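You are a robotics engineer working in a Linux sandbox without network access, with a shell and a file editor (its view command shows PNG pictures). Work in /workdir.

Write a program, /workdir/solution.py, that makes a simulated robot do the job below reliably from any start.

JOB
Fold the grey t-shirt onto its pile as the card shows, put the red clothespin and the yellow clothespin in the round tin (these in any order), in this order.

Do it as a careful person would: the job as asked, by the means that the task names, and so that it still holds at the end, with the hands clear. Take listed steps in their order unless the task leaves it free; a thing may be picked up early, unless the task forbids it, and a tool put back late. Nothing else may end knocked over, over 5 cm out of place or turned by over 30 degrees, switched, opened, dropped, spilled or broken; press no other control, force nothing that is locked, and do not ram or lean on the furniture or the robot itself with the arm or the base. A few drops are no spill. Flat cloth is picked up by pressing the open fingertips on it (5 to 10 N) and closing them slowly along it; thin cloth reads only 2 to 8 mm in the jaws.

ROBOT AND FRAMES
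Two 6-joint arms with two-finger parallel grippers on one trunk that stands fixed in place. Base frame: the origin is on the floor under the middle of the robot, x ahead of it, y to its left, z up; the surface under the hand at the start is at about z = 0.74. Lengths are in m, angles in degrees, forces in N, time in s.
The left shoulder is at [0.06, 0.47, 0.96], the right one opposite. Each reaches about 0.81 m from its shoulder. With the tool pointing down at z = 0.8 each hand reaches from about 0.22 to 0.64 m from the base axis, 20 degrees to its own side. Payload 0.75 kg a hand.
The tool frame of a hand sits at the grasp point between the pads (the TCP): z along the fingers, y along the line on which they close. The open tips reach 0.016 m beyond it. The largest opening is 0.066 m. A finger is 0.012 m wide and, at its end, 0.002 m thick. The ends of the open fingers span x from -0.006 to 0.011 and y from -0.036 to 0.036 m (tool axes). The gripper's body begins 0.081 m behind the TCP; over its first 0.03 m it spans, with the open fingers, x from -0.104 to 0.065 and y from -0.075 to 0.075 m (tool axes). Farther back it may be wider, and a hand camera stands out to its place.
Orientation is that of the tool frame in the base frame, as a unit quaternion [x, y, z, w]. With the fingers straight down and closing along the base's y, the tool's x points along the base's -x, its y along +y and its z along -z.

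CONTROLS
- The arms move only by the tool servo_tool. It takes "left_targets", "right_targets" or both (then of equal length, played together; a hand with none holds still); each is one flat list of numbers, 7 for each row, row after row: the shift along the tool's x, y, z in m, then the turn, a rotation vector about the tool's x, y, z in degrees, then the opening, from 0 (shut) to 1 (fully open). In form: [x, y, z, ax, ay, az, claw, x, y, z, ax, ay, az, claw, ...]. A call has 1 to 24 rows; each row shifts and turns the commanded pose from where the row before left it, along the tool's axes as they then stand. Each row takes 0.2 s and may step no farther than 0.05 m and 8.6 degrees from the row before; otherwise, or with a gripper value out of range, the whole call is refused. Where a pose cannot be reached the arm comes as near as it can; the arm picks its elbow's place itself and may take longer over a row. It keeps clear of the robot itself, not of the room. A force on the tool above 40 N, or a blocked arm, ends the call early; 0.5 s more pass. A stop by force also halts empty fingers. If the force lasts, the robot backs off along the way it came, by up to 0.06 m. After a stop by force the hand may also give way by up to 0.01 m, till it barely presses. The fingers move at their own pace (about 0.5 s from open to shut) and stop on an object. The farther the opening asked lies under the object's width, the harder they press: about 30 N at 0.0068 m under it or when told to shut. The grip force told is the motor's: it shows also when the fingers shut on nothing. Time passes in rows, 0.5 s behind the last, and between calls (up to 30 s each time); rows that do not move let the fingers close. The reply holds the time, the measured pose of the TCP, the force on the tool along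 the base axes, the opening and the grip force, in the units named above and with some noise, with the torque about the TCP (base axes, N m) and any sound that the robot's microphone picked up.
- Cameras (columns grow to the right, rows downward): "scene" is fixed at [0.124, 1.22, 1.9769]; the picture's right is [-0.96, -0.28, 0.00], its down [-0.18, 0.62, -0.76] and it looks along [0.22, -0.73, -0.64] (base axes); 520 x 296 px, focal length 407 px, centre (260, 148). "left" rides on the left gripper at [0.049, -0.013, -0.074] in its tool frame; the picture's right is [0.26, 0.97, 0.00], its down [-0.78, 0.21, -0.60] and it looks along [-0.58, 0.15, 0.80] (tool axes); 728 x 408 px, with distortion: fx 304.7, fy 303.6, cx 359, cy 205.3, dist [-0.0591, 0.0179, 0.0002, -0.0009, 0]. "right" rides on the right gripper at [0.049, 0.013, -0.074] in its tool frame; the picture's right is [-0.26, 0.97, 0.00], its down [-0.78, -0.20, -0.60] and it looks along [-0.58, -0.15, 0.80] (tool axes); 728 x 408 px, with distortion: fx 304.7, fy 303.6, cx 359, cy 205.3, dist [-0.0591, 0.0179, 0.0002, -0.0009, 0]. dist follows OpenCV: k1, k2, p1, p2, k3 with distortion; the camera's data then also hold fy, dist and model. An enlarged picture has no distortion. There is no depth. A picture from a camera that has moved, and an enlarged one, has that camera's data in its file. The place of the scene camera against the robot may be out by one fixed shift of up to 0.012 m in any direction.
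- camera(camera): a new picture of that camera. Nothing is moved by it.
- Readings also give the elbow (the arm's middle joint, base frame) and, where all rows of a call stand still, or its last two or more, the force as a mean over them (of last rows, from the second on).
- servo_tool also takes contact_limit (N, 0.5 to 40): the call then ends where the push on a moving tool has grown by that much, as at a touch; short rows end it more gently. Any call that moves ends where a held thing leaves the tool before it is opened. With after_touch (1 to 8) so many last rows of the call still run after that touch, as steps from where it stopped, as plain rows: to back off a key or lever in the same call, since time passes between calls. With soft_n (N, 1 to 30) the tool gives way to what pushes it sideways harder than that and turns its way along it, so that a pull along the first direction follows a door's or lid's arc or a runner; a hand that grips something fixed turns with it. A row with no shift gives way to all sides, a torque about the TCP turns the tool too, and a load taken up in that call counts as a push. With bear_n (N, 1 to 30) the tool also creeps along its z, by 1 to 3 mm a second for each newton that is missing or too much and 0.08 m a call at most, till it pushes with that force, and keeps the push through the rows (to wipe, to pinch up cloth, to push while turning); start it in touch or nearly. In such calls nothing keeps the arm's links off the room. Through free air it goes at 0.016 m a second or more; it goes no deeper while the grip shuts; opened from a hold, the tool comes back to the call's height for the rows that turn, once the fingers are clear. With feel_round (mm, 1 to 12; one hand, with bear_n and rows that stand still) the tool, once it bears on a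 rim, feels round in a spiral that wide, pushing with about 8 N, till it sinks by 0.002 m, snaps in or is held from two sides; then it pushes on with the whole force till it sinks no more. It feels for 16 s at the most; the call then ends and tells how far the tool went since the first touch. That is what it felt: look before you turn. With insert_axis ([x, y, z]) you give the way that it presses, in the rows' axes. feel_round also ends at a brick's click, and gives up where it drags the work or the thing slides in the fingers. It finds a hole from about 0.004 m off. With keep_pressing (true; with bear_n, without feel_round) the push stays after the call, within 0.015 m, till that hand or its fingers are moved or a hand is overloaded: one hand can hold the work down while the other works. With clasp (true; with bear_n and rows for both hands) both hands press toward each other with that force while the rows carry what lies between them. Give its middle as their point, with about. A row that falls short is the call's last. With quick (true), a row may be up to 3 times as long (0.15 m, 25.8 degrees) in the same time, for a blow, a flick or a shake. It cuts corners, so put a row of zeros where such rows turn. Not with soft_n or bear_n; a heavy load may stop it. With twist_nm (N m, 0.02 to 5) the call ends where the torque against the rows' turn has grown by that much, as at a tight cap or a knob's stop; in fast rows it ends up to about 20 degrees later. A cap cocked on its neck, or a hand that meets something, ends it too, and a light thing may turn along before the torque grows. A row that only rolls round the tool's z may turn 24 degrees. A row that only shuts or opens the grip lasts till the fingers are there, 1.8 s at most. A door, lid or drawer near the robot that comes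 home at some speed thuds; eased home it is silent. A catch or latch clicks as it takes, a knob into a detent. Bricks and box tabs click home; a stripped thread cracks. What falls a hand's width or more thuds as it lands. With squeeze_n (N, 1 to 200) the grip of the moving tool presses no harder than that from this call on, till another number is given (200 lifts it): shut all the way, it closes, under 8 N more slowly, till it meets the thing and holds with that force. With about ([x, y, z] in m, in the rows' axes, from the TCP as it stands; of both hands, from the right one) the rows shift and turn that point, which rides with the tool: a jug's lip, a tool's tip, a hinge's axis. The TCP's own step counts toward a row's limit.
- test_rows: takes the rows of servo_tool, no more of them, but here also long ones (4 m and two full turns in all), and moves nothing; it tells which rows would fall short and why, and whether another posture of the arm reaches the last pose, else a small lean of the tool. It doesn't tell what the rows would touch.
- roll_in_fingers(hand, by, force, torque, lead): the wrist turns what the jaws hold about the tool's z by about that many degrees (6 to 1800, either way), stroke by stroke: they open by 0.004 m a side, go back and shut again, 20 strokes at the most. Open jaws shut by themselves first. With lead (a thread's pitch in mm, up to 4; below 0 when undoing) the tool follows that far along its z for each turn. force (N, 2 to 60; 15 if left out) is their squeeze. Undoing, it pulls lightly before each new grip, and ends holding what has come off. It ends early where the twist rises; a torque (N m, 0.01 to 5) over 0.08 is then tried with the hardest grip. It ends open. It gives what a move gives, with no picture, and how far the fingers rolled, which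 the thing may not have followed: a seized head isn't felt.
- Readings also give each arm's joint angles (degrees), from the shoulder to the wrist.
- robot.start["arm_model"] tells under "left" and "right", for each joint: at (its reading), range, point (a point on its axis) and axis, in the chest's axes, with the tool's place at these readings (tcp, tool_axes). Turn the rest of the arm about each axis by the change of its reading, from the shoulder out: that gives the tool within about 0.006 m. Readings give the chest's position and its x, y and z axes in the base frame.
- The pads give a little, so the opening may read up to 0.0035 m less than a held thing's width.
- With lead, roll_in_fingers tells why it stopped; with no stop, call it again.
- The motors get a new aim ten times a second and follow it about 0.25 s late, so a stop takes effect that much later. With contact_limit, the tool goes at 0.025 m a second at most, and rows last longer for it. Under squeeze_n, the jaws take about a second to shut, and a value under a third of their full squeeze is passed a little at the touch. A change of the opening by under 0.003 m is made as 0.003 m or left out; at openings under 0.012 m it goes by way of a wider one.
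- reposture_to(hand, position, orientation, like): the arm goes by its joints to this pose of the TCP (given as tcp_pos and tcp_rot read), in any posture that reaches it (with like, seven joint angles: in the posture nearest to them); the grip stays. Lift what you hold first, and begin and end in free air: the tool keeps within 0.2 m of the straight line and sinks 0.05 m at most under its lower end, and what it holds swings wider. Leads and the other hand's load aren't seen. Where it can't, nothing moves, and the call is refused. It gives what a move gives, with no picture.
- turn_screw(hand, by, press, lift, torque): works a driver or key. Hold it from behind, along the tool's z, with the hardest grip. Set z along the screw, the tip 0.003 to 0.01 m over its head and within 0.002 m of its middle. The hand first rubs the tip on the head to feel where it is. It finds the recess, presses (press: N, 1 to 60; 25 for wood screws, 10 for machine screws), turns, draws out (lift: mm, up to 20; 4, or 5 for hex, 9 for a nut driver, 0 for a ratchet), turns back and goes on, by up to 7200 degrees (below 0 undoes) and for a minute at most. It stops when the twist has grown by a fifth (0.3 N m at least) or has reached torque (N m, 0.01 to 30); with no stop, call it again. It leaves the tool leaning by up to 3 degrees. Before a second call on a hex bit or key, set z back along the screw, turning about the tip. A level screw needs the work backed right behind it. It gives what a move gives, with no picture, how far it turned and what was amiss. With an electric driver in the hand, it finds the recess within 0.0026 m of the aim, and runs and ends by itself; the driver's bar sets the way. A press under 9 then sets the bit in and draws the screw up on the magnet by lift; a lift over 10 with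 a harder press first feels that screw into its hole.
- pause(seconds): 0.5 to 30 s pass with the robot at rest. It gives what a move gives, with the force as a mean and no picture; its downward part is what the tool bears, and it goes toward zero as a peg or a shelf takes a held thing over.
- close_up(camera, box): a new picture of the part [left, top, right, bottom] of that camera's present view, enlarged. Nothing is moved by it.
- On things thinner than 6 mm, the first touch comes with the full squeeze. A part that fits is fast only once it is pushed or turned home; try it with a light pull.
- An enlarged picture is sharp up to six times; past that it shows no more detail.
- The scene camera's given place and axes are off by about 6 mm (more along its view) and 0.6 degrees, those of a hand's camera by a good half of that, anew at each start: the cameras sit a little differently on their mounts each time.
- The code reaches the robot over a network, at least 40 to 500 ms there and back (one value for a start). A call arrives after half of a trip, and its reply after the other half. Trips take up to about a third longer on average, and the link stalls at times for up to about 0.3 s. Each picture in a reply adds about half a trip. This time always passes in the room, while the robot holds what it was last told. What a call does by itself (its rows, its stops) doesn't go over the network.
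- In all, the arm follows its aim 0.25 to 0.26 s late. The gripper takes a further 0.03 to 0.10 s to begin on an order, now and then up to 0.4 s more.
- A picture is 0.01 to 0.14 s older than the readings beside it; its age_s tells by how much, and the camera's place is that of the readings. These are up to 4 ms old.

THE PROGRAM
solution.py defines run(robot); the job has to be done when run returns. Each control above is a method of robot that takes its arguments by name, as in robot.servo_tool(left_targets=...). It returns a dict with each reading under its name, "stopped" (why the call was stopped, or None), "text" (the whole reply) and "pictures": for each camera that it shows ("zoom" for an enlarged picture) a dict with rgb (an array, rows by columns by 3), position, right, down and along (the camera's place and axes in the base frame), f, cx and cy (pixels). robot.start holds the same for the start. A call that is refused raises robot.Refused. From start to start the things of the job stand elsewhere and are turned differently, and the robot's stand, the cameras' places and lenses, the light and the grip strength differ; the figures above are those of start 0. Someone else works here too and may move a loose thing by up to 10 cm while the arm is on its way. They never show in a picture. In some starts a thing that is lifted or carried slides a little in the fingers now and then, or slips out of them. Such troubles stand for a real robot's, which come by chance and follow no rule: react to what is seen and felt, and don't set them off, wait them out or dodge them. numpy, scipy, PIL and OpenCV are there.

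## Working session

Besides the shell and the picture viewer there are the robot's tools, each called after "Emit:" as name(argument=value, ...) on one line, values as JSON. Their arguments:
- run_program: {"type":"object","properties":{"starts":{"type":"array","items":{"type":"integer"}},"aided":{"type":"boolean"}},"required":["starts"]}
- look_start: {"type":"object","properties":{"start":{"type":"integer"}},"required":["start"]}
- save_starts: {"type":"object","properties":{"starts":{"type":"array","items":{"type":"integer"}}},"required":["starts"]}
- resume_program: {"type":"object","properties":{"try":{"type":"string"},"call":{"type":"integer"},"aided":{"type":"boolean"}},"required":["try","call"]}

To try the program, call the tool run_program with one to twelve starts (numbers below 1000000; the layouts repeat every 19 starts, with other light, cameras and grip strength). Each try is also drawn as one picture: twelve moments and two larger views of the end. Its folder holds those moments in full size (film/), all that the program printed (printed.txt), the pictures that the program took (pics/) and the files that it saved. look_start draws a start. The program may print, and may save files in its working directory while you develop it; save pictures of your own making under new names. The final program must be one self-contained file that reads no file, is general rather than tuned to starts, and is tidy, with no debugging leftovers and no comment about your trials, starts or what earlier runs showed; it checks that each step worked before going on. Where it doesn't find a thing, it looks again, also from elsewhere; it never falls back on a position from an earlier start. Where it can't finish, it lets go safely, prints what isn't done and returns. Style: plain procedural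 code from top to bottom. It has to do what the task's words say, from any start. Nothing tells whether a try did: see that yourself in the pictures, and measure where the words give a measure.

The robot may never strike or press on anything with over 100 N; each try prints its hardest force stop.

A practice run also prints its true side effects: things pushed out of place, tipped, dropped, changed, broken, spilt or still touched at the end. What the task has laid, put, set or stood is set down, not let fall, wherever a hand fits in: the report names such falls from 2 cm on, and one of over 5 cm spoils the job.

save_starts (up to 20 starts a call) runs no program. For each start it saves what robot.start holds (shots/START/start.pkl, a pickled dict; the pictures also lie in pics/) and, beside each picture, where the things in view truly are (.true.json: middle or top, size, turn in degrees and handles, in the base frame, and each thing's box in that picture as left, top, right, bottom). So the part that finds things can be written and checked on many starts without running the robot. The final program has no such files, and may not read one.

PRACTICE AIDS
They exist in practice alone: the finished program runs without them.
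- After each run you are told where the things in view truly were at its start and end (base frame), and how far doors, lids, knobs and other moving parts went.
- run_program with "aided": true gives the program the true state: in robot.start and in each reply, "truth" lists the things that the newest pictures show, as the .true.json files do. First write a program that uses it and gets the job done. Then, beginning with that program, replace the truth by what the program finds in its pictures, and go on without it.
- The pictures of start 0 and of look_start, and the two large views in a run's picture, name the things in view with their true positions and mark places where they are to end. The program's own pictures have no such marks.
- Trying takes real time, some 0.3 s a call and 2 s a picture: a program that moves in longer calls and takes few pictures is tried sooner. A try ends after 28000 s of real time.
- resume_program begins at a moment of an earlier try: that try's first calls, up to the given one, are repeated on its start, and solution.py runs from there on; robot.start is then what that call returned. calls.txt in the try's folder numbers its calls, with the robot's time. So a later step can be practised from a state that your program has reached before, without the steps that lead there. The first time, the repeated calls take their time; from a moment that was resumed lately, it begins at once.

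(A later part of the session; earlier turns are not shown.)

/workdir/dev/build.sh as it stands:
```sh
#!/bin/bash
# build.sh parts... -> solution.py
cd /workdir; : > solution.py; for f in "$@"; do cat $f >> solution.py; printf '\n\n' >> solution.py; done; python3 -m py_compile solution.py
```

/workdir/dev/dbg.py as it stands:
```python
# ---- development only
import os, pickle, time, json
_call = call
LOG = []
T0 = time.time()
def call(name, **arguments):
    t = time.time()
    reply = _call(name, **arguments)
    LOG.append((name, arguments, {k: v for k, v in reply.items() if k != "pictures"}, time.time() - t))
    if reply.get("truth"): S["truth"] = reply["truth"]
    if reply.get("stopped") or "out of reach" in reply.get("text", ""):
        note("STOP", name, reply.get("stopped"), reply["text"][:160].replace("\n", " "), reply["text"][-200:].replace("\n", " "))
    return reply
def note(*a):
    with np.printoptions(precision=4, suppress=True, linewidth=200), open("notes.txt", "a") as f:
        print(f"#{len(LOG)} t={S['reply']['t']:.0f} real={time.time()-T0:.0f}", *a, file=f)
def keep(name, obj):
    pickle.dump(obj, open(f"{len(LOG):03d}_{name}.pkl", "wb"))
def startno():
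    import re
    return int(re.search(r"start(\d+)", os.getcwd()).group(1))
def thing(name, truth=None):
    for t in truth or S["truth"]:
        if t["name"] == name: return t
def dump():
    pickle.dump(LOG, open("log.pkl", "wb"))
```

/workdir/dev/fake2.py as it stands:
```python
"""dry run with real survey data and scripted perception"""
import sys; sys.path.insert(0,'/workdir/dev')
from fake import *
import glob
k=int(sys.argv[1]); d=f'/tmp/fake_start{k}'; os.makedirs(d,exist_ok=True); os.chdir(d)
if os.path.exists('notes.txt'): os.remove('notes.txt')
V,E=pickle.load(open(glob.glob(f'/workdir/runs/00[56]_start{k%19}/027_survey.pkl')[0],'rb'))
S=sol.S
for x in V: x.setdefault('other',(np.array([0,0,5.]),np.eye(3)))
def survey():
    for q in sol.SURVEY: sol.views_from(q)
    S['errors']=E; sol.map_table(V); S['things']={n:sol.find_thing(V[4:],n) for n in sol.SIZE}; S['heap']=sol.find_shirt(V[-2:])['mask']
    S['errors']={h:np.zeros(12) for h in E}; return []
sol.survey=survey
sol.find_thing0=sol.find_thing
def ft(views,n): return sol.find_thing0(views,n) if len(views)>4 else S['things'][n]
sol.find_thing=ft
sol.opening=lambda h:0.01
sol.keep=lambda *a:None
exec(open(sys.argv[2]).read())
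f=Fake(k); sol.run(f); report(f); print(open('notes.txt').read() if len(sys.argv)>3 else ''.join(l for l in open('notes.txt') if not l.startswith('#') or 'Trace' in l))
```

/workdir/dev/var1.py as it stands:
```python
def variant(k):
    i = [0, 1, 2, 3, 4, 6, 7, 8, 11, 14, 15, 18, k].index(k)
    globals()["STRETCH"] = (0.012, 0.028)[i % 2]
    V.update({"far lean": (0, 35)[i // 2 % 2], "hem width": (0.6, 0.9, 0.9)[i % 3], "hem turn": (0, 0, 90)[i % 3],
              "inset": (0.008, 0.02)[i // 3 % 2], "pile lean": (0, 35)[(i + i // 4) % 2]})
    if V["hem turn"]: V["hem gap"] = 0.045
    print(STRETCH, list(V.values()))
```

```bash
cd /workdir && cat src/b_see.py
```

```text
# ---------------------------------------------------------------- looking at the table

# Postures of the left arm (the right one mirrors them) for the first look round.
SURVEY = [(-42, 27, 73, 0, 82, 0), (-40, 15, 85, 10, 70, 40), (-40, -1, 66, 24, 112, 39),
          (-36, -24, 74, -24, 112, -29), (-30, 0, 100, -35, 75, -60), (-15, 6, 43, -55, 107, -100),
          (20, -22, 60, -25, 110, -90), (0, -17, 31, 0, 98, -160), (-32, 1, 33, -9, 90, -160),
          (-28, -4, 42, -48, 112, -101)]
OVERVIEW = SURVEY[-1]
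ASIDE = (10, *OVERVIEW[1:])
TIN_RADIUS, TIN_RIM = 0.055, TABLE + 0.05
PINS = ("red", "yellow")
SIZE = {"tin": TIN_RADIUS, "red": 0.037, "yellow": 0.037}
GRIPPER = np.array([*itertools.product((-0.11, 0.08), (-0.08, 0.08), (-0.07, -0.2)), (0, 0, 0.016)])
# Charts are top views: rows run along x, columns along y.
CELL = 0.002
CORNER = vec(0.1, -0.9)
GRID = np.stack(np.meshgrid(np.arange(0.1, 0.9, CELL), np.arange(-0.9, 0.64, CELL), indexing="ij"), -1)


def cell_of(xy):
    """Column and row of points, as OpenCV wants them."""
    return np.round((np.asarray(xy)[..., :2] - CORNER) / CELL).astype(np.int32)[..., ::-1]


def disc(radius):
    size = 2 * int(round(radius / CELL)) + 1
    return cv2.getStructuringElement(cv2.MORPH_ELLIPSE, (size, size))


def grown(mask, margin):
    """The mask widened by a margin, or narrowed by a negative one."""
    change = cv2.dilate if margin > 0 else cv2.erode
    return change(mask.astype(np.uint8), disc(abs(margin))) > 0


def blobs(mask):
    """The connected parts of a mask, largest first."""
    count, labels, stats, _ = cv2.connectedComponentsWithStats(mask.astype(np.uint8))
    return [labels == n for n in sorted(range(1, count), key=lambda n: -stats[n, 4])[:12]]


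def area(mask):
    return mask.sum() * CELL * CELL


def filled(mask):
    outlines, _ = cv2.findContours(mask.astype(np.uint8), cv2.RETR_EXTERNAL, cv2.CHAIN_APPROX_NONE)
    return cv2.drawContours(np.zeros(mask.shape, np.uint8), outlines, -1, 1, -1) > 0


def outline(mask):
    outlines, _ = cv2.findContours(mask.astype(np.uint8), cv2.RETR_EXTERNAL, cv2.CHAIN_APPROX_NONE)
    return CORNER + CELL * max(outlines, key=len)[:, 0, ::-1]


def patch(corners):
    return cv2.fillPoly(np.zeros(GRID.shape[:2], np.uint8), [cell_of(corners)], 1) > 0


def spot_of(xy, radius):
    return np.linalg.norm(GRID - xy, axis=2) < radius


def clearance(mask):
    """For each spot, how far it is from the mask."""
    return CELL * cv2.distanceTransform((~mask).astype(np.uint8), cv2.DIST_L2, 5)


def value_at(image, xy):
    column, row = np.moveaxis(cell_of(xy), -1, 0)
    return image[row.clip(0, image.shape[0] - 1), column.clip(0, image.shape[1] - 1)]


def hidden_by_hand(view, place, z):
    """The part of the level z that the other hand hides from a camera above it."""
    p, R = view["other"]
    corners = p + GRIPPER @ R.T
    if corners[:, 2].max() > place[2] - 0.1:
        return np.zeros(GRID.shape[:2], bool)
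    shadow = place + (corners - place) * (place[2] - z) / (place[2] - corners[:, 2:])
    return patch(cv2.convexHull(shadow[:, :2].astype(np.float32))[:, 0])


def chart(view, z):
    """A view laid onto the level z: its colours against the wood's, what it covers, how steeply."""
    points = np.dstack([GRID, np.full(GRID.shape[:2], z)])
    pixels, place = pixels_of(view, points)
    rgb = cv2.GaussianBlur(view["picture"]["rgb"].astype(np.float32), (0, 0), 0.6) + 3
    rgb = cv2.remap(rgb, pixels, None, cv2.INTER_LINEAR, borderValue=(3, 3, 3))
    seen = (cv2.remap(view["clear"], pixels, None, cv2.INTER_NEAREST) > 0) & ~hidden_by_hand(view, place, z)
    slant = np.linalg.norm(GRID - place[:2], axis=2) / (place[2] - z)
    if "wood" not in view:
        warm = seen & (rgb[..., 0] > 1.3 * rgb[..., 2]) & (rgb[..., 0] > 90) & S.get("table", GRID[..., 0] > 0.25)
        view["wood"] = np.median(rgb[warm], axis=0) if warm.sum() > 500 else vec(180, 150, 106)
    red, green, blue = np.moveaxis(np.log(rgb / view["wood"]), -1, 0)
    return {"seen": seen & (slant < 2.2), "slant": slant, "rgb": rgb, "light": green, "warm": red - blue,
            "yellow": (green - blue > 0.42) & (red - green < 0.17) & (green > -1.0),
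            "red": (red - green > 0.45) & (red > -1.4)}


def merged(charts):
    """Each spot as the steepest view of it shows it."""
    best = np.argmin([np.where(c["seen"], c["slant"], 9) for c in charts], axis=0)
    rows, columns = np.indices(best.shape)
    return {key: np.array([c[key] for c in charts])[best, rows, columns] for key in charts[0]}


def is_wood(c):
    return c["seen"] & (c["warm"] > -0.27) & (c["light"] > -1.0) & ~c["yellow"] & ~c["red"]


def views_from(q, hands=HANDS):
    move({h: posture(h, q) for h in hands}, {"rows": 2})
    return [photograph(h) for h in hands]


def look(hands=HANDS):
    return views_from(OVERVIEW, hands)


def watching(hand, xy, distance):
    """Waypoint from which the hand's camera sees a place on the table as steeply as it can."""
    azimuth = bearing(hand, xy)
    for lean in range(-10, 70, 4):
        R = tool(azimuth + 90, lean, azimuth)
        p = at(xy, TABLE) - R @ (distance * vec(-0.34, 0, 0.94) + vec(0.049, 0, -0.074))
        if reaches(hand, p, R):
            break
    return p, R, 1.0


def look_at(hand, xy, distance):
    p, R, grip = watching(hand, xy, distance)
    move({hand: (p, R, grip)}, {"rows": 2})
    return [photograph(hand)]


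def wood_share(views, z):
    """For each spot of the level z, the share of the views in which it shows wood (-1 if unseen)."""
    charts = [chart(view, z) for view in views]
    seen = np.sum([c["seen"] for c in charts], axis=0)
    return np.where(seen > 0, np.sum([is_wood(c) for c in charts], axis=0) / np.maximum(seen, 1), -1)


def find_pin(views, colour):
    """Middle and heading of a clothespin that lies on the table, from the steepest view of it."""
    found, free = [], grown(S["table"], 0.02) & ~grown(S["pile"]["mask"], 0.016)
    for view in views:
        c = chart(view, TABLE + 0.007)
        for blob in blobs(grown(grown(c[colour] & c["seen"] & free, 0.004), -0.004)):
            points = GRID[blob]
            if len(points) < 50:
                break
            along = np.linalg.svd(points - points.mean(0), full_matrices=False)[2]
            low, high = (points @ along.T).min(0), (points @ along.T).max(0)
            ring = grown(blob, 0.016) & ~grown(blob, 0.008)
            if 0.055 < high[0] - low[0] < 0.09 and high[1] - low[1] < 0.035 and c["seen"][ring].all() \
                    and is_wood(c)[ring].mean() > 0.5:
                found.append((c["slant"][blob].mean(), (low + high) / 2 @ along, heading(along[0])))
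    return min(found, key=lambda f: f[0])[1:] if found else None


def find_tin(views):
    """Middle of the tin: at the height of its rim it is a disc of metal with wood all round."""
    share = wood_share(views, TIN_RIM)
    metal, wood = ((share >= 0) & (share < 0.4)).astype(np.float32), (share > 0.4).astype(np.float32)
    steps = np.arange(-36, 37) * CELL
    radius = np.hypot(*np.meshgrid(steps, steps))

    def mean_over(image, inner, outer):
        ring = ((radius >= inner) & (radius <= outer)).astype(np.float32)
        return cv2.filter2D(image.astype(np.float32), -1, ring / ring.sum())

    score = (mean_over(metal, 0, 0.04) + mean_over(metal, 0.04, TIN_RADIUS - 0.002)
             + mean_over(wood, TIN_RADIUS + 0.002, 0.07)) * (S["table"] & ~S["tall"] & ~S["pile"]["mask"])
    return GRID[score > score.max() - 0.01].mean(0) if score.max() > 2.6 else None


def find_thing(views, name):
    """Middle and heading of the tin or a clothespin, or None."""
    if name in PINS:
        return find_pin(views, name)
    middle = find_tin(views)
    return None if middle is None else (middle, 0.0)


def find_pile(views):
    """Footprint of the pile and the way its collars point; the print lies at the end away from them."""
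    share = wood_share(views, TABLE + 0.03)
    c = merged([chart(view, TABLE + 0.035) for view in views])
    solid = (((share >= 0) & (share < 0.35) & (c["light"] < -0.2)) | grown(c["yellow"], 0.004)) & S["table"]
    solid = filled(grown(grown(solid, 0.004), -0.004))
    best = None
    for core in blobs(grown(solid, -0.04)):
        blob = grown(core, 0.056) & solid
        _, size, angle = cv2.minAreaRect(GRID[blob].astype(np.float32))
        mark = blob & c["yellow"]
        square = area(blob) / (size[0] * size[1])
        if 0.03 < area(blob) < 0.08 and area(mark) > 0.002 and (best is None or square > best[0]):
            middle = GRID[blob].mean(0)
            rough = heading(middle - GRID[mark].mean(0))
            best = square, {"mask": blob, "middle": middle, "collar": toward(rough + wrap(angle - rough, 90))}
    return best[1] if best and best[0] > 0.8 else None


def map_table(views):
    """Note the table's edges and what stands on it for good. Returns False if the pile isn't found."""
    share = wood_share(views, TABLE)
    top = blobs(grown(share > 0.85, -0.012))[0]
    x, y = GRID[..., 0], GRID[..., 1]
    S["near"] = np.percentile(np.where(top, x, 9).min(0)[top.any(0)], 30) - 0.012
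    S["left"] = np.percentile(np.where(top, y, -9).max(1)[top.any(1)], 60) + 0.012
    S["right"] = np.percentile(np.where(top, y, 9).min(1)[top.any(1)], 25) - 0.012
    S["table"] = (x > S["near"]) & (y < S["left"]) & (y > S["right"])
    S["pile"] = find_pile(views)
    if S["pile"] is None:
        return False
    c = merged([chart(view, TABLE) for view in views])
    solid = S["table"] & (share >= 0) & (share < 0.3) & ~c["yellow"] & ~c["red"]
    white = grown(grown(solid & (c["light"] > -0.15), 0.008), -0.02)
    S["tall"] = np.any([grown(blob, 0.02) for blob in blobs(white) if GRID[blob][:, 0].max() > 0.7] + [x > 9], axis=0)
    # The shirt is laid out with the middle of its near edge here and its collar to the left.
    S["spot"] = vec(max(0.285, S["near"] + 0.027), min(0.06, S["left"] - 0.275))
    return True


def find_shirt(views, z=TABLE + 0.004):
    """Mask of the shirt that is being worked on, and of its print; None if it isn't seen."""
    c = merged([chart(view, z) for view in views])
    free = S["table"] & ~S["tall"] & ~grown(S["pile"]["mask"], 0.012)
    for name, (middle, _) in S["things"].items():
        free &= ~spot_of(middle, SIZE[name] + 0.012)
    cloth = c["seen"] & free & (((c["warm"] < -0.27) & (c["light"] < 0.1)) | c["yellow"])
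    parts = blobs(grown(grown(filled(grown(grown(cloth, 0.004), -0.004)), -0.006), 0.006))
    if not parts or area(parts[0]) < 0.008:
        return None
    return {"mask": parts[0], "print": grown(parts[0], -0.006) & c["yellow"], "chart": c}


def see_shirt(*hands):
    """Look at the shirt with these hands' cameras."""
    move({h: posture(h, OVERVIEW) for h in hands}, {"rows": 1})
    return find_shirt([photograph(h) for h in hands])


# The outline of a flat t-shirt: so far to the right of its middle line, so far up from its hem.
SLEEVE_TIP, HEM_CORNER = (0.272, 0.36), (0.173, 0.0)
TOP_EDGE = [(0.0, 0.457), (0.035, 0.462), (0.057, 0.475), (0.16, 0.431), SLEEVE_TIP, (0.212, 0.27)]
HALF = np.array([*TOP_EDGE, (0.174, 0.282), HEM_CORNER])
PATTERN = np.vstack([HALF, HALF[:0:-1] * (-1, 1)])


def on_pattern(fit, points):
    """Where points of the pattern lie on the table."""
    return fit["hem"] + np.asarray(points) @ np.array([-across(fit["up"]), fit["up"]])


def fit_pattern(shirt, collars, beyond):
    """Match the pattern to the part of the shirt beyond an x, with its collar toward one of the headings.

    Gives the middle of the hem, the way up to the collar, and the mean gap between the outlines.
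    """
    valid = shirt["chart"]["seen"] & (GRID[..., 0] > beyond)
    weight = (valid * (2 * shirt["mask"] - 1)).astype(np.float32)[::2, 200::2]
    fits = []
    for collar in collars:
        up = toward(collar)
        corners = on_pattern({"hem": -0.23 * up, "up": up}, PATTERN)[:, ::-1] / (2 * CELL) + 75
        stencil = cv2.fillPoly(np.zeros((151, 151), np.uint8), [np.round(8 * corners).astype(np.int32)], 1, shift=3)
        score = cv2.filter2D(weight, -1, stencil.astype(np.float32), borderType=cv2.BORDER_CONSTANT)
        _, best, _, (column, row) = cv2.minMaxLoc(score)
        fits.append((best, collar, GRID[::2, 200::2][row, column] - 0.23 * up))
    best, collar, hem = max(fits, key=lambda fit: fit[0])
    edge = CELL * max(value_at(valid, outline(shirt["mask"])).sum(), 1)
    return {"hem": hem, "up": toward(collar), "gap": (np.sum(weight > 0) - best) * (2 * CELL) ** 2 / edge, "edge": edge}


def fit_part(shirt, fit, corners):
    """Refine a match for the part of the pattern's outline that runs through these corners."""
    points = np.vstack([np.linspace(a, b, int(length(vec(*b) - a) / 0.005)) for a, b in zip(corners, corners[1:])])
    edge, fit = cKDTree(outline(shirt["mask"])), dict(fit)
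    for _ in range(80):
        placed = on_pattern(fit, points)
        misses, nearest = edge.query(placed)
        weight = 1 / (0.004 + misses)
        a, b = (np.average(p, 0, weight) for p in (placed, edge.data[nearest]))
        H = (weight[:, None] * (placed - a)).T @ (edge.data[nearest] - b)
        R = spin(2, heading((H[0, 0] + H[1, 1], H[0, 1] - H[1, 0])))[:2, :2]
        fit.update(hem=b + R @ (fit["hem"] - a), up=R @ fit["up"], gap=np.percentile(misses, 90))
    return fit


def survey():
    """Look all round, calibrate arms and cameras, and find everything. Returns what is missing."""
    views = []
    for postures in (SURVEY, SURVEY[-2::-1]):
        views += [view for q in postures for view in views_from(q)]
        calibrate(views[-2 * len(SURVEY):])
        missing = ["pile"]
        if map_table(views):
            found = {name: find_thing(views[4:], name) for name in SIZE}
            S["things"] = {name: place for name, place in found.items() if place is not None}
            heap = find_shirt(views[-4:])
            S["heap"] = heap and heap["mask"]
            missing = [name for name in SIZE if found[name] is None] + ["shirt"] * (heap is None)
        if not missing:
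            break
    return missing
```

```bash
cd /workdir && cat src/c_things.py
```

```text
# ---------------------------------------------------------------- the tin and the clothespins

WORK_AREA = np.array([(0.1, -0.31), (0.6, -0.31), (0.72, -0.22), (0.72, 0.16), (0.58, 0.26), (0.1, 0.29)])


def opening(hand):
    return S["reply"][hand + "_opening"]


def height(hand):
    return fingertips(*where(hand))[2] - TABLE


def span(hand, xy):
    """Level distance from a shoulder."""
    return np.linalg.norm(np.asarray(xy)[..., :2] - SHOULDER[hand][:2], axis=-1)


def tips_at(xy, above, R, grip=None):
    """Waypoint with the fingertips so far above a place on the table."""
    return tcp_for(at(xy, TABLE + above), R), R, grip


def rise(hands, above):
    """Take the hands straight up till the fingertips are at least so high."""
    low = {h: (S["aim"][h][0] + (above - height(h)) * UP, None, None) for h in hands if height(h) < above - 0.02}
    if low:
        move(low)


def stand_back(hand):
    """Bring a hand out of the other one's way."""
    if SIDE[hand] * S["aim"][hand][0][1] < 0.36 or height(hand) < 0.12:
        rise([hand], 0.15)
        move({hand: (vec(0.3, 0.42 * SIDE[hand], 1.05), tool(90), 1.0)})


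def obstacles(*ignored):
    blocked = ~S["table"] | S["tall"] | S["pile"]["mask"] | S["heap"]
    for name, (middle, _) in S["things"].items():
        if name not in ignored:
            blocked |= spot_of(middle, SIZE[name])
    return blocked


def look_for(name, hand):
    """Find a thing afresh: from close by, else from above, else from all round."""
    stand_back(other(hand))
    found = find_thing(look_at(hand, S["things"][name][0], 0.36), name)
    for postures in ([OVERVIEW], SURVEY[2:8]):
        if found is None:
            found = find_thing([view for q in postures for view in views_from(q)], name)
    if found is not None:
        S["things"][name] = found
    return found is not None


def plan_carry(name, goal, steepest=44):
    """Hand, place of the grip against the thing's middle, and the tool's axes at both ends; or None.

    The tin is taken by its wall and keeps its heading; a clothespin is taken across its middle.
    """
    start, turn = S["things"][name]
    if name in PINS:
        grips = [(turn + side + off, 0) for side in (90, -90) for off in (0, -12, 12)]
        swings, above = sorted(range(-180, 180, 15), key=abs), 0.0
    else:
        grips = [(closing, side) for closing in range(0, 360, 12) for side in (1, -1)]
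        swings, above = [0], 0.025
    for tilt, lean in itertools.product((0, 8, 14), sorted(range(-28, steepest + 1, 4), key=abs)):
        plans = []
        for hand, (closing, side) in itertools.product(HANDS, grips):
            R = tipped(tool(closing, lean, closing - 90), tilt, 180)
            offset = side * (TIN_RADIUS - 0.002) * toward(closing)
            first = tips_at(start + offset, above, R)[:2]
            if max(span(hand, start), span(hand, goal)) > 0.75 or not (reaches(hand, *first) and clears_stand(*first)):
                continue
            for swing in swings:
                last = tips_at(goal + offset, above, spin(2, swing) @ R)[:2]
                if reaches(hand, *last) and clears_stand(*last):
                    rolls = joints_for(hand, *first)[5], joints_for(hand, *last)[5]
                    skew = abs(wrap(closing - turn - 90, 180)) if name in PINS else 0
                    cost = max(np.abs(rolls)) + abs(rolls[0] - rolls[1]) + 8 * skew + 200 * span(hand, goal)
                    plans.append((cost, hand, offset, R, last[1]))
                    break
        if plans:
            return min(plans, key=lambda plan: plan[0])[1:]
    return None


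def lower_to(hand, xy, above, R, grip, rows=()):
    """Bring the fingertips down to a height over a place, making up for the arm's lag."""
    move({hand: tips_at(xy, above + 0.035, R)}, {hand: tips_at(xy, above + 0.02, R), "step": 0.015})
    p = tips_at(xy, above, R)[0] + np.clip(lag(hand), -0.012, 0.012)
    return move({hand: (p, R, None), "step": 0.01}, {"rows": 1}, {hand: (None, None, grip)}, *rows)


def carry(name, goal, plan, drop=0.0, over=0.02):
    """Take a thing to a place, so far over the table, and set it down. Returns False if it got lost."""
    hand, offset, first, last = plan
    start = S["things"][name][0]
    above = 0.003 if name in PINS else TIN_RIM - TABLE - 0.022
    move({hand: tips_at(start + offset, 0.13, first, 0.6)})
    held = lower_to(hand, start + offset, above, first, 0.0) and (name not in PINS or opening(hand) > 0.006)
    if held:
        held = move({hand: tips_at(start + offset, above + over, first), "step": 0.02},
                    {hand: tips_at(goal + offset, above + over, last), "step": 0.03})
        held = held and (name not in PINS or opening(hand) > 0.006)
    if held:
        if over > 0.04:
            move({hand: tips_at(goal + offset + lag(hand)[:2], above + drop + 0.03, last), "step": 0.02})
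        p = tips_at(goal + offset, above + drop, last)[0] + np.clip(lag(hand), -0.01, 0.01) * vec(1, 1, 0) - 0.004 * UP
        move({hand: (p, last, None), "step": 0.01}, {"rows": 2})
        S["things"][name] = goal, S["things"][name][1] + heading(last[:2, 1]) - heading(first[:2, 1])
    p, R, _ = S["aim"][hand]
    move({hand: (None, None, 0.42)}, {hand: (p - 0.07 * R[:, 2], R, None), "step": 0.025},
         {hand: (p - 0.07 * R[:, 2] + 0.08 * UP, R, 0.6)})
    return held


def way_to(name, goal, blocked):
    """The next place to take a thing to: the goal itself, or a corner or change of hands on the way."""
    start = S["things"][name][0]
    room = clearance(blocked)
    need = min(SIZE[name] + 0.015, value_at(room, start), value_at(room, goal)) - 0.003
    open_places = (room > SIZE[name] + 0.01) & (GRID[..., 0] > 0.28) & ~spot_of(start, 0.08)
    stops = np.vstack([goal, GRID[::10, ::10][open_places[::10, ::10]]])
    shares = np.linspace(0, 1, 25)[:, None, None]
    detour = np.arange(len(stops)) > 0
    cost = 0.1 * detour
    for end in (start, goal):
        tight = np.maximum(need - value_at(room, end + shares * (stops - end)).min(0), 0)
        stretch = np.min([np.maximum(span(h, stops), span(h, end)) + 0.1 * np.maximum(span(h, stops) - 0.6, 0) * detour
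                          for h in HANDS], axis=0)
        cost = cost + np.linalg.norm(stops - end, axis=1) + (50 if name == "tin" else 0.5) * tight
        cost = cost + 2 * np.maximum(stretch - 0.6, 0) * np.where(detour, 1.5, 1) + 50 * np.maximum(stretch - 0.715, 0)
    return stops[np.argmin(cost)]


def nearer_hand(*places):
    return min(HANDS, key=lambda h: max(span(h, xy) for xy in places))


def bring(name, goal, near_enough=0.025):
    """Move a thing over the table to a place, leg by leg, looking at it before and after each."""
    hand = nearer_hand(S["things"][name][0], goal)
    for _ in range(6):
        if not look_for(name, hand):
            return False
        start = S["things"][name][0]
        if length(goal - start) < near_enough:
            return True
        blocked = obstacles(name)
        stop = way_to(name, goal, blocked)
        plan = plan_carry(name, stop)
        while plan is None and length(stop - start) > 0.03:
            stop = stop + 0.015 * unit(start - stop)
            plan = plan_carry(name, stop)
        if plan is None:
            return False
        hand = plan[0]
        stand_back(other(hand))
        line = start + np.linspace(0, 1, 25)[:, None] * (stop - start)
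        free = name == "tin" or value_at(clearance(blocked & S["table"]), line).min() > 0.04
        carry(name, stop, plan, over=0.02 if free else 0.11)
    return False


def parking_place(name, taken, *ignored):
    """A place for a thing that is well clear of the area that the shirt needs."""
    start, size = S["things"][name][0], SIZE[name]
    places = GRID[::5, ::5][np.all(GRID[::5, ::5] > (0.28, -0.81), axis=2)]
    aside = value_at(clearance(taken), places) - size
    room = value_at(clearance(obstacles(name, *ignored) & S["table"]), places) - size
    edge = value_at(clearance(~S["table"]), places) - size
    stretch = np.min([span(h, places) for h in HANDS], axis=0)
    direct = np.min([np.maximum(span(h, places), span(h, start)) for h in HANDS], axis=0) < 0.715
    score = (np.minimum(aside, 0.05) + 0.25 * np.minimum(aside, 0.1) + 2 * np.minimum(room, 0.03)
             + 4 * np.minimum(edge, 0.01) + 0.02 * direct + 0.015 * (places[:, 1] > 0.1)
             - 0.04 * np.linalg.norm(places - start, axis=1)
             - 0.3 * np.maximum(stretch - 0.62, 0) - 9 * np.maximum(stretch - 0.71, 0) - (stretch < 0.22))
    return places[np.argmax(score)]


def clear_work_area():
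    """Put the clothespins and the tin aside, so that the shirt can be spread."""
    taken = patch(WORK_AREA + (0, S["spot"][1])) | S["pile"]["mask"] | S["tall"]
    home = S["things"]["tin"][0]
    place = parking_place("tin", taken, *PINS)
    corner = way_to("tin", place, obstacles("tin", *PINS))
    lane = cv2.polylines(np.zeros(taken.shape, np.uint8), [cell_of([home, corner, place])], False, 1) > 0
    for pin in sorted(PINS, key=lambda pin: -S["things"][pin][0][1]):
        bring(pin, parking_place(pin, taken | grown(lane, TIN_RADIUS - 0.02) | spot_of(place, TIN_RADIUS), "tin"))
    if look_for("tin", nearer_hand(home)):
        S["tin home"] = S["things"]["tin"][0]
        bring("tin", place, 0.02)


def is_in_tin(pin):
    """Look down into the tin for a clothespin."""
    middle = S["things"]["tin"][0]
    hand = nearer_hand(middle)
    stand_back(other(hand))
    c = chart(look_at(hand, middle, 0.36)[0], TIN_RIM)
    return area(c[pin] & c["seen"] & spot_of(middle, TIN_RADIUS)) > 0.0001


def put_in_tin(pin, onto):
    """Set a clothespin down in the tin, on a floor so high; it changes hands on the way if need be."""
    for _ in range(5):
        if not look_for(pin, nearer_hand(S["things"][pin][0])):
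            return is_in_tin(pin)
        plan = plan_carry(pin, S["things"]["tin"][0], steepest=28)
        if plan is None:
            bring(pin, handover_place(pin))
            continue
        if not look_for("tin", plan[0]) or not look_for(pin, plan[0]):
            continue
        plan = plan_carry(pin, S["things"]["tin"][0], steepest=28)
        if plan and carry(pin, S["things"]["tin"][0], plan, drop=onto, over=0.1) and is_in_tin(pin):
            return True
    return False


def handover_place(pin):
    """A free place for a clothespin from which the hand nearer to the tin can take it upright."""
    hand, start = nearer_hand(S["things"]["tin"][0]), S["things"][pin][0]
    places = GRID[::5, ::5][GRID[::5, ::5, 0] > 0.29]
    room = value_at(clearance(obstacles(pin)), places)
    cost = np.maximum(span(hand, places), span(nearer_hand(start), places)) + 5 * np.maximum(0.08 - room, 0)
    return places[np.argmin(cost + (np.linalg.norm(places - start, axis=1) < 0.04))]
```

```bash
cd /workdir && dev/build.sh src/[a-f]_*.py dev/dbg.py dev/wrap.py dev/var1.py; for K in 0 11 14; do echo == $K; timeout 170 python dev/fake2.py $K /workdir/dev/fk3.py 2>&1 | grep -E "!!!|Traceback|Error|EXC|not " | head; done
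```

```text
== 0
== 11
== 14
```

Emit:
run_program(starts=[0,1,2,3,4,6,7,8,11,14,15,18], aided=true)

```text
start 0: the program ran to its end; ended at 442 s after 180 calls; force stops 0; side effects: wt tee is still touched; picture: runs/010_start0/film.png
truly, at the start (base frame, m): grey t-shirt middle [0.518, -0.031, 0.766], its own corners (two of the hem, then the upper outer ends) [[0.459, -0.032, 0.746], [0.501, 0.002, 0.742], [0.515, -0.066, 0.741], [0.571, 0.105, 0.747]], the middle of its top edge [0.57, -0.011, 0.742], 20% lying open; red clothespin middle [0.389, 0.09, 0.745], turned 71.0 degrees; tin top [0.56, 0.301, 0.744], turned -118.0 degrees; yellow clothespin middle [0.484, 0.137, 0.745], turned -85.0 degrees; round tin middle [0.56, 0.301, 0.765], turned -118.0 degrees
truly, at the end (base frame, m): grey t-shirt middle [0.439, -0.029, 0.919], its own corners (two of the hem, then the upper outer ends) [[0.478, 0.012, 1.2], [0.47, 0.043, 0.916], [0.341, -0.118, 0.753], [0.455, 0.011, 0.829]], the middle of its top edge [0.483, -0.047, 0.752], 11% lying open; red clothespin middle [0.302, 0.48, 0.745], turned 71.0 degrees; tin top [0.612, 0.469, 0.744], turned -118.0 degrees; yellow clothespin middle [0.41, 0.469, 0.745], turned -85.0 degrees
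0.012 [0, 0.015, 0.055, 0.6, 0.008, 0, 0]
EXC

start 1: the program ran to its end; ended at 494 s after 214 calls; force stops 2, the hardest at 40 N; side effects: wt tee is still touched; picture: runs/010_start1/film.png
truly, at the start (base frame, m): grey t-shirt middle [0.507, -0.268, 0.766], its own corners (two of the hem, then the upper outer ends) [[0.451, -0.288, 0.746], [0.48, -0.243, 0.742], [0.515, -0.303, 0.741], [0.515, -0.123, 0.747]], the middle of its top edge [0.55, -0.233, 0.742], 21% lying open; red clothespin middle [0.358, 0.089, 0.745], turned -84.0 degrees; tin top [0.548, 0.172, 0.744], turned -76.0 degrees; yellow clothespin middle [0.259, 0.157, 0.745], turned 145.0 degrees; round tin middle [0.548, 0.172, 0.765], turned -76.0 degrees
truly, at the end (base frame, m): grey t-shirt middle [0.383, 0.069, 0.749], its own corners (two of the hem, then the upper outer ends) [[0.288, 0.297, 0.746], [0.495, 0.103, 0.756], [0.284, -0.215, 0.768], [0.585, 0.215, 0.778]], the middle of its top edge [0.499, -0.053, 0.742], 59% lying open; red clothespin middle [0.565, -0.453, 0.745], turned -97.0 degrees; yellow clothespin middle [0.692, 0.352, 0.745], turned 23.0 degrees; round tin middle [0.33, -0.412, 0.765], turned -86.0 degrees; mug middle [0.83, 0.29, 0.787], turned -90.0 degrees
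0.028 [0, 0.015, 0.055, 0.9, 0.008, 35, 0]
EXC

start 2: the program ran to its end; ended at 515 s after 214 calls; force stops 1, the hardest at 40 N; side effects: wt tee is still touched; picture: runs/010_start2/film.png
truly, at the start (base frame, m): grey t-shirt middle [0.495, -0.274, 0.766], its own corners (two of the hem, then the upper outer ends) [[0.436, -0.276, 0.746], [0.477, -0.242, 0.742], [0.492, -0.309, 0.741], [0.547, -0.138, 0.747]], the middle of its top edge [0.547, -0.253, 0.742], 21% lying open; red clothespin middle [0.245, 0.158, 0.745], turned -81.0 degrees; tin top [0.387, 0.241, 0.744], turned -25.0 degrees; yellow clothespin middle [0.369, -0.013, 0.745], turned 39.0 degrees; round tin middle [0.387, 0.241, 0.765], turned -25.0 degrees
truly, at the end (base frame, m): grey t-shirt middle [0.444, -0.029, 0.919], its own corners (two of the hem, then the upper outer ends) [[0.484, 0.015, 1.202], [0.53, -0.043, 0.925], [0.445, -0.166, 0.761], [0.502, -0.002, 0.835]], the middle of its top edge [0.377, 0.022, 0.75], 14% lying open; red clothespin middle [0.693, 0.351, 0.745], turned -144.0 degrees; tin top [0.36, -0.41, 0.744], turned -19.0 degrees; yellow clothespin middle [0.56, -0.429, 0.745], turned 39.0 degrees
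0.012 [35, 0.015, 0.045, 0.9, 0.008, 0, 90]
EXC

start 3: the program ran to its end; ended at 530 s after 219 calls; force stops 1, the hardest at 40 N; side effects: wt tee is still touched; picture: runs/010_start3/film.png
truly, at the start (base frame, m): grey t-shirt middle [0.562, -0.346, 0.766], its own corners (two of the hem, then the upper outer ends) [[0.503, -0.352, 0.746], [0.542, -0.315, 0.742], [0.562, -0.381, 0.741], [0.604, -0.206, 0.747]], the middle of its top edge [0.612, -0.321, 0.742], 20% lying open; red clothespin middle [0.37, -0.082, 0.745], turned 146.0 degrees; tin top [0.524, -0.007, 0.744], turned -113.0 degrees; yellow clothespin middle [0.512, 0.132, 0.745], turned 173.0 degrees; round tin middle [0.524, -0.007, 0.765], turned -113.0 degrees
truly, at the end (base frame, m): grey t-shirt middle [0.364, 0.069, 0.746], its own corners (two of the hem, then the upper outer ends) [[0.547, -0.07, 0.76], [0.274, -0.206, 0.749], [0.478, 0.053, 0.741], [0.479, 0.279, 0.742]], the middle of its top edge [0.293, 0.262, 0.742], 58% lying open; tin top [0.315, -0.389, 0.744], turned -108.0 degrees; yellow clothespin middle [0.738, 0.297, 0.745], turned -27.0 degrees; round tin middle [0.315, -0.389, 0.765], turned -108.0 degrees; folded grey t-shirt middle [0.43, -0.613, 0.75], turned -68.0 degrees; folded grey t-shirt middle [0.433, -0.616, 0.771], turned -65.0 degrees
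0.028 [35, 0.015, 0.055, 0.6, 0.02, 35, 0]
EXC

start 4: the program ran to its end; ended at 572 s after 240 calls; force stops 1, the hardest at 40 N; side effects: wt tee is still touched; picture: runs/010_start4/film.png
truly, at the start (base frame, m): grey t-shirt middle [0.553, -0.329, 0.766], its own corners (two of the hem, then the upper outer ends) [[0.497, -0.352, 0.746], [0.524, -0.305, 0.742], [0.562, -0.363, 0.741], [0.552, -0.183, 0.747]], the middle of its top edge [0.593, -0.291, 0.742], 20% lying open; red clothespin middle [0.349, 0.113, 0.745], turned 78.0 degrees; tin top [0.525, 0.018, 0.744], turned -124.0 degrees; yellow clothespin middle [0.42, -0.115, 0.745], turned -172.0 degrees; round tin middle [0.525, 0.018, 0.765], turned -124.0 degrees
truly, at the end (base frame, m): grey t-shirt middle [0.536, -0.691, 0.83], its own corners (two of the hem, then the upper outer ends) [[0.49, -0.648, 0.783], [0.539, -0.745, 0.771], [0.594, -0.684, 0.781], [0.574, -0.651, 0.77]], the middle of its top edge [0.548, -0.676, 0.752], 11% lying open; red clothespin middle [0.59, -0.536, 0.745], turned 78.0 degrees; tin top [0.395, -0.47, 0.744], turned -121.0 degrees; yellow clothespin middle [0.722, -0.407, 0.745], turned 178.0 degrees; folded grey t-shirt middle [0.408, -0.713, 0.771], turned -83.0 degrees; folded grey t-shirt middle [0.409, -0.704, 0.75], turned -85.0 degrees; folding card middle [0.768, -0.731, 0.873], turned -102.0 degrees; round tin middle [0.395, -0.47, 0.765], turned -121.0 degrees
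0.012 [0, 0.015, 0.055, 0.9, 0.02, 35, 0]
EXC

start 6: the program ran to its end; ended at 527 s after 235 calls; force stops 0; side effects: none; picture: runs/010_start6/film.png
truly, at the start (base frame, m): grey t-shirt middle [0.471, -0.2, 0.766], its own corners (two of the hem, then the upper outer ends) [[0.419, -0.229, 0.746], [0.441, -0.18, 0.742], [0.485, -0.233, 0.741], [0.455, -0.055, 0.747]], the middle of its top edge [0.508, -0.158, 0.742], 20% lying open; red clothespin middle [0.265, 0.316, 0.745], turned -11.0 degrees; tin top [0.456, 0.117, 0.744], turned -61.0 degrees; yellow clothespin middle [0.334, 0.075, 0.745], turned 91.0 degrees; round tin middle [0.456, 0.117, 0.765], turned -61.0 degrees; folded grey t-shirt middle [0.419, -0.459, 0.771], turned -86.0 degrees; folded grey t-shirt middle [0.418, -0.453, 0.75], turned -89.0 degrees
truly, at the end (base frame, m): grey t-shirt middle [0.399, -0.461, 0.801], its own corners (two of the hem, then the upper outer ends) [[0.293, -0.453, 0.771], [0.546, -0.533, 0.778], [0.416, -0.398, 0.801], [0.424, -0.471, 0.794]], the middle of its top edge [0.503, -0.455, 0.783], 25% lying open; red clothespin middle [0.458, 0.119, 0.749], turned -10.0 degrees; tin top [0.457, 0.117, 0.744], turned -54.0 degrees; yellow clothespin middle [0.46, 0.117, 0.76], turned 92.0 degrees; round tin middle [0.457, 0.117, 0.765], turned -54.0 degrees; folded grey t-shirt middle [0.419, -0.459, 0.771], turned -86.0 degrees; folded grey t-shirt middle [0.418, -0.453, 0.75], turned -89.0 degrees
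0.028 [0, 0.015, 0.045, 0.9, 0.02, 0, 90]

start 7: the program ran to its end; ended at 557 s after 247 calls; force stops 0; side effects: none; picture: runs/010_start7/film.png
truly, at the start (base frame, m): grey t-shirt middle [0.521, -0.232, 0.766], its own corners (two of the hem, then the upper outer ends) [[0.463, -0.248, 0.746], [0.495, -0.205, 0.742], [0.526, -0.266, 0.741], [0.537, -0.087, 0.747]], the middle of its top edge [0.565, -0.199, 0.742], 21% lying open; red clothespin middle [0.525, 0.098, 0.745], turned 32.0 degrees; tin top [0.527, -0.009, 0.744], turned -79.0 degrees; yellow clothespin middle [0.39, 0.082, 0.745], turned 57.0 degrees; round tin middle [0.527, -0.009, 0.765], turned -79.0 degrees
truly, at the end (base frame, m): grey t-shirt middle [0.463, -0.62, 0.811], its own corners (two of the hem, then the upper outer ends) [[0.496, -0.589, 0.783], [0.549, -0.673, 0.789], [0.521, -0.658, 0.823], [0.521, -0.535, 0.787]], the middle of its top edge [0.559, -0.614, 0.789], 16% lying open; red clothespin middle [0.515, -0.022, 0.749], turned 57.0 degrees; tin top [0.517, -0.017, 0.744], turned -76.0 degrees; yellow clothespin middle [0.513, -0.025, 0.76], turned 54.0 degrees; round tin middle [0.517, -0.017, 0.765], turned -76.0 degrees
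0.012 [35, 0.015, 0.055, 0.6, 0.008, 35, 0]

start 8: the program ran to its end; ended at 616 s after 293 calls; force stops 2, the hardest at 40 N; side effects: none; picture: runs/010_start8/film.png
truly, at the start (base frame, m): grey t-shirt middle [0.418, -0.226, 0.766], its own corners (two of the hem, then the upper outer ends) [[0.362, -0.248, 0.746], [0.389, -0.202, 0.742], [0.427, -0.26, 0.741], [0.418, -0.08, 0.747]], the middle of its top edge [0.458, -0.189, 0.742], 20% lying open; red clothespin middle [0.341, 0.11, 0.745], turned 111.0 degrees; tin top [0.547, 0.176, 0.744], turned 56.0 degrees; yellow clothespin middle [0.283, 0.031, 0.745], turned 107.0 degrees; round tin middle [0.547, 0.176, 0.765], turned 56.0 degrees
truly, at the end (base frame, m): grey t-shirt middle [0.394, -0.558, 0.801], its own corners (two of the hem, then the upper outer ends) [[0.489, -0.502, 0.791], [0.502, -0.643, 0.791], [0.435, -0.512, 0.814], [0.455, -0.527, 0.794]], the middle of its top edge [0.509, -0.569, 0.787], 22% lying open; red clothespin middle [0.552, 0.182, 0.749], turned 102.0 degrees; tin top [0.55, 0.18, 0.744], turned 61.0 degrees; yellow clothespin middle [0.552, 0.181, 0.76], turned 104.0 degrees; round tin middle [0.55, 0.18, 0.765], turned 61.0 degrees; folded grey t-shirt middle [0.395, -0.558, 0.771], turned -88.0 degrees; folded grey t-shirt middle [0.392, -0.554, 0.75], turned -90.0 degrees; mug middle [0.83, 0.29, 0.787], turned -90.0 degrees
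0.028 [35, 0.015, 0.055, 0.9, 0.008, 0, 0]

start 11: the program ran to its end; ended at 535 s after 212 calls; force stops 1, the hardest at 40 N; side effects: wt tee is still touched; picture: runs/010_start11/film.png
truly, at the start (base frame, m): grey t-shirt middle [0.633, -0.266, 0.766], its own corners (two of the hem, then the upper outer ends) [[0.584, -0.3, 0.746], [0.6, -0.249, 0.742], [0.65, -0.297, 0.741], [0.602, -0.123, 0.747]], the middle of its top edge [0.665, -0.22, 0.742], 20% lying open; red clothespin middle [0.403, 0.067, 0.745], turned 99.0 degrees; yellow clothespin middle [0.305, 0.034, 0.745], turned -60.0 degrees; folded grey t-shirt middle [0.492, -0.518, 0.771], turned -72.0 degrees; folded grey t-shirt middle [0.49, -0.509, 0.75], turned -75.0 degrees; round tin middle [0.675, 0.164, 0.765], turned -56.0 degrees
truly, at the end (base frame, m): grey t-shirt middle [0.411, 0.21, 0.831], its own corners (two of the hem, then the upper outer ends) [[0.421, -0.037, 0.742], [0.463, 0.18, 0.76], [0.393, 0.349, 1.048], [0.488, 0.12, 0.741]], the middle of its top edge [0.388, 0.317, 0.841], 24% lying open; red clothespin middle [0.335, -0.35, 0.745], turned 89.0 degrees; tin top [0.739, 0.327, 0.744], turned -57.0 degrees; yellow clothespin middle [0.328, -0.741, 0.745], turned -60.0 degrees
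0.012 [0, 0.015, 0.045, 0.9, 0.008, 0, 90]
EXC

start 14: the program ran to its end; ended at 502 s after 212 calls; force stops 1, the hardest at 40 N; side effects: wt tee is still touched; picture: runs/010_start14/film.png
truly, at the start (base frame, m): grey t-shirt middle [0.493, -0.238, 0.766], its own corners (two of the hem, then the upper outer ends) [[0.441, -0.265, 0.746], [0.463, -0.216, 0.742], [0.506, -0.27, 0.741], [0.479, -0.092, 0.747]], the middle of its top edge [0.53, -0.196, 0.742], 20% lying open; red clothespin middle [0.516, -0.043, 0.745], turned -165.0 degrees; tin top [0.666, 0.17, 0.744], turned -109.0 degrees; yellow clothespin middle [0.482, 0.118, 0.745], turned 2.0 degrees; folded grey t-shirt middle [0.464, -0.576, 0.771], turned -84.0 degrees; folded grey t-shirt middle [0.465, -0.569, 0.75], turned -87.0 degrees; round tin middle [0.666, 0.17, 0.765], turned -109.0 degrees
truly, at the end (base frame, m): grey t-shirt middle [0.432, 0.064, 0.747], its own corners (two of the hem, then the upper outer ends) [[0.539, 0.008, 0.755], [0.322, -0.216, 0.759], [0.645, -0.055, 0.743], [0.318, 0.34, 0.752]], the middle of its top edge [0.539, 0.21, 0.742], 63% lying open; red clothespin middle [0.61, -0.358, 0.745], turned 180.0 degrees; tin top [0.745, 0.331, 0.744], turned -112.0 degrees; yellow clothespin middle [0.649, 0.348, 0.745], turned 3.0 degrees; round tin middle [0.745, 0.331, 0.765], turned -112.0 degrees; mug middle [0.93, 0.29, 0.787], turned -90.0 degrees; folded grey t-shirt middle [0.465, -0.569, 0.75], turned -87.0 degrees; folded grey t-shirt middle [0.464, -0.576, 0.771], turned -84.0 degrees
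0.028 [0, 0.015, 0.055, 0.6, 0.02, 35, 0]
EXC

start 15: the program ran to its end; ended at 608 s after 231 calls; force stops 0; side effects: wt tee is still touched; picture: runs/010_start15/film.png
truly, at the start (base frame, m): grey t-shirt middle [0.487, -0.145, 0.766], its own corners (two of the hem, then the upper outer ends) [[0.446, -0.188, 0.746], [0.452, -0.134, 0.742], [0.51, -0.171, 0.741], [0.428, -0.011, 0.747]], the middle of its top edge [0.509, -0.094, 0.742], 20% lying open; red clothespin middle [0.473, 0.084, 0.745], turned -177.0 degrees; tin top [0.494, 0.266, 0.744], turned -67.0 degrees; yellow clothespin middle [0.316, 0.286, 0.745], turned -157.0 degrees; round tin middle [0.494, 0.266, 0.765], turned -67.0 degrees
truly, at the end (base frame, m): grey t-shirt middle [0.368, 0.065, 0.748], its own corners (two of the hem, then the upper outer ends) [[0.308, 0.306, 0.744], [0.487, 0.154, 0.749], [0.323, -0.204, 0.754], [0.564, 0.173, 0.741]], the middle of its top edge [0.454, -0.085, 0.742], 57% lying open; red clothespin middle [0.481, 0.447, 0.745], turned -176.0 degrees; tin top [0.659, 0.425, 0.744], turned -68.0 degrees; yellow clothespin middle [0.38, 0.444, 0.745], turned -157.0 degrees; round tin middle [0.659, 0.425, 0.765], turned -68.0 degrees; folded grey t-shirt middle [0.395, -0.572, 0.75], turned -101.0 degrees; folded grey t-shirt middle [0.397, -0.569, 0.771], turned -98.0 degrees
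0.012 [35, 0.015, 0.055, 0.9, 0.02, 0, 0]
EXC

start 18: the program ran to its end; ended at 455 s after 208 calls; force stops 1, the hardest at 40 N; side effects: none; picture: runs/010_start18/film.png
truly, at the start (base frame, m): grey t-shirt middle [0.493, -0.131, 0.766], its own corners (two of the hem, then the upper outer ends) [[0.446, -0.168, 0.746], [0.459, -0.116, 0.742], [0.511, -0.16, 0.741], [0.451, 0.009, 0.747]], the middle of its top edge [0.521, -0.083, 0.742], 20% lying open; red clothespin middle [0.358, 0.235, 0.745], turned 57.0 degrees; tin top [0.57, 0.186, 0.744], turned -69.0 degrees; yellow clothespin middle [0.416, 0.139, 0.745], turned -12.0 degrees; round tin middle [0.57, 0.186, 0.765], turned -69.0 degrees
truly, at the end (base frame, m): grey t-shirt middle [0.308, -0.545, 0.783], its own corners (two of the hem, then the upper outer ends) [[0.434, -0.533, 0.787], [0.423, -0.653, 0.798], [0.321, -0.497, 0.795], [0.326, -0.55, 0.803]], the middle of its top edge [0.422, -0.562, 0.815], 25% lying open; red clothespin middle [0.57, 0.189, 0.749], turned 24.0 degrees; tin top [0.573, 0.188, 0.744], turned -81.0 degrees; yellow clothespin middle [0.576, 0.179, 0.759], turned 95.0 degrees; round tin middle [0.573, 0.188, 0.765], turned -81.0 degrees; folded grey t-shirt middle [0.404, -0.579, 0.771], turned -108.0 degrees; folded grey t-shirt middle [0.402, -0.575, 0.75], turned -110.0 degrees; mug middle [0.83, 0.39, 0.787], turned -90.0 degrees; folding card middle [0.701, -0.54, 0.873], turned -84.0 degrees
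0.028 [35, 0.015, 0.045, 0.9, 0.02, 35, 90]
```

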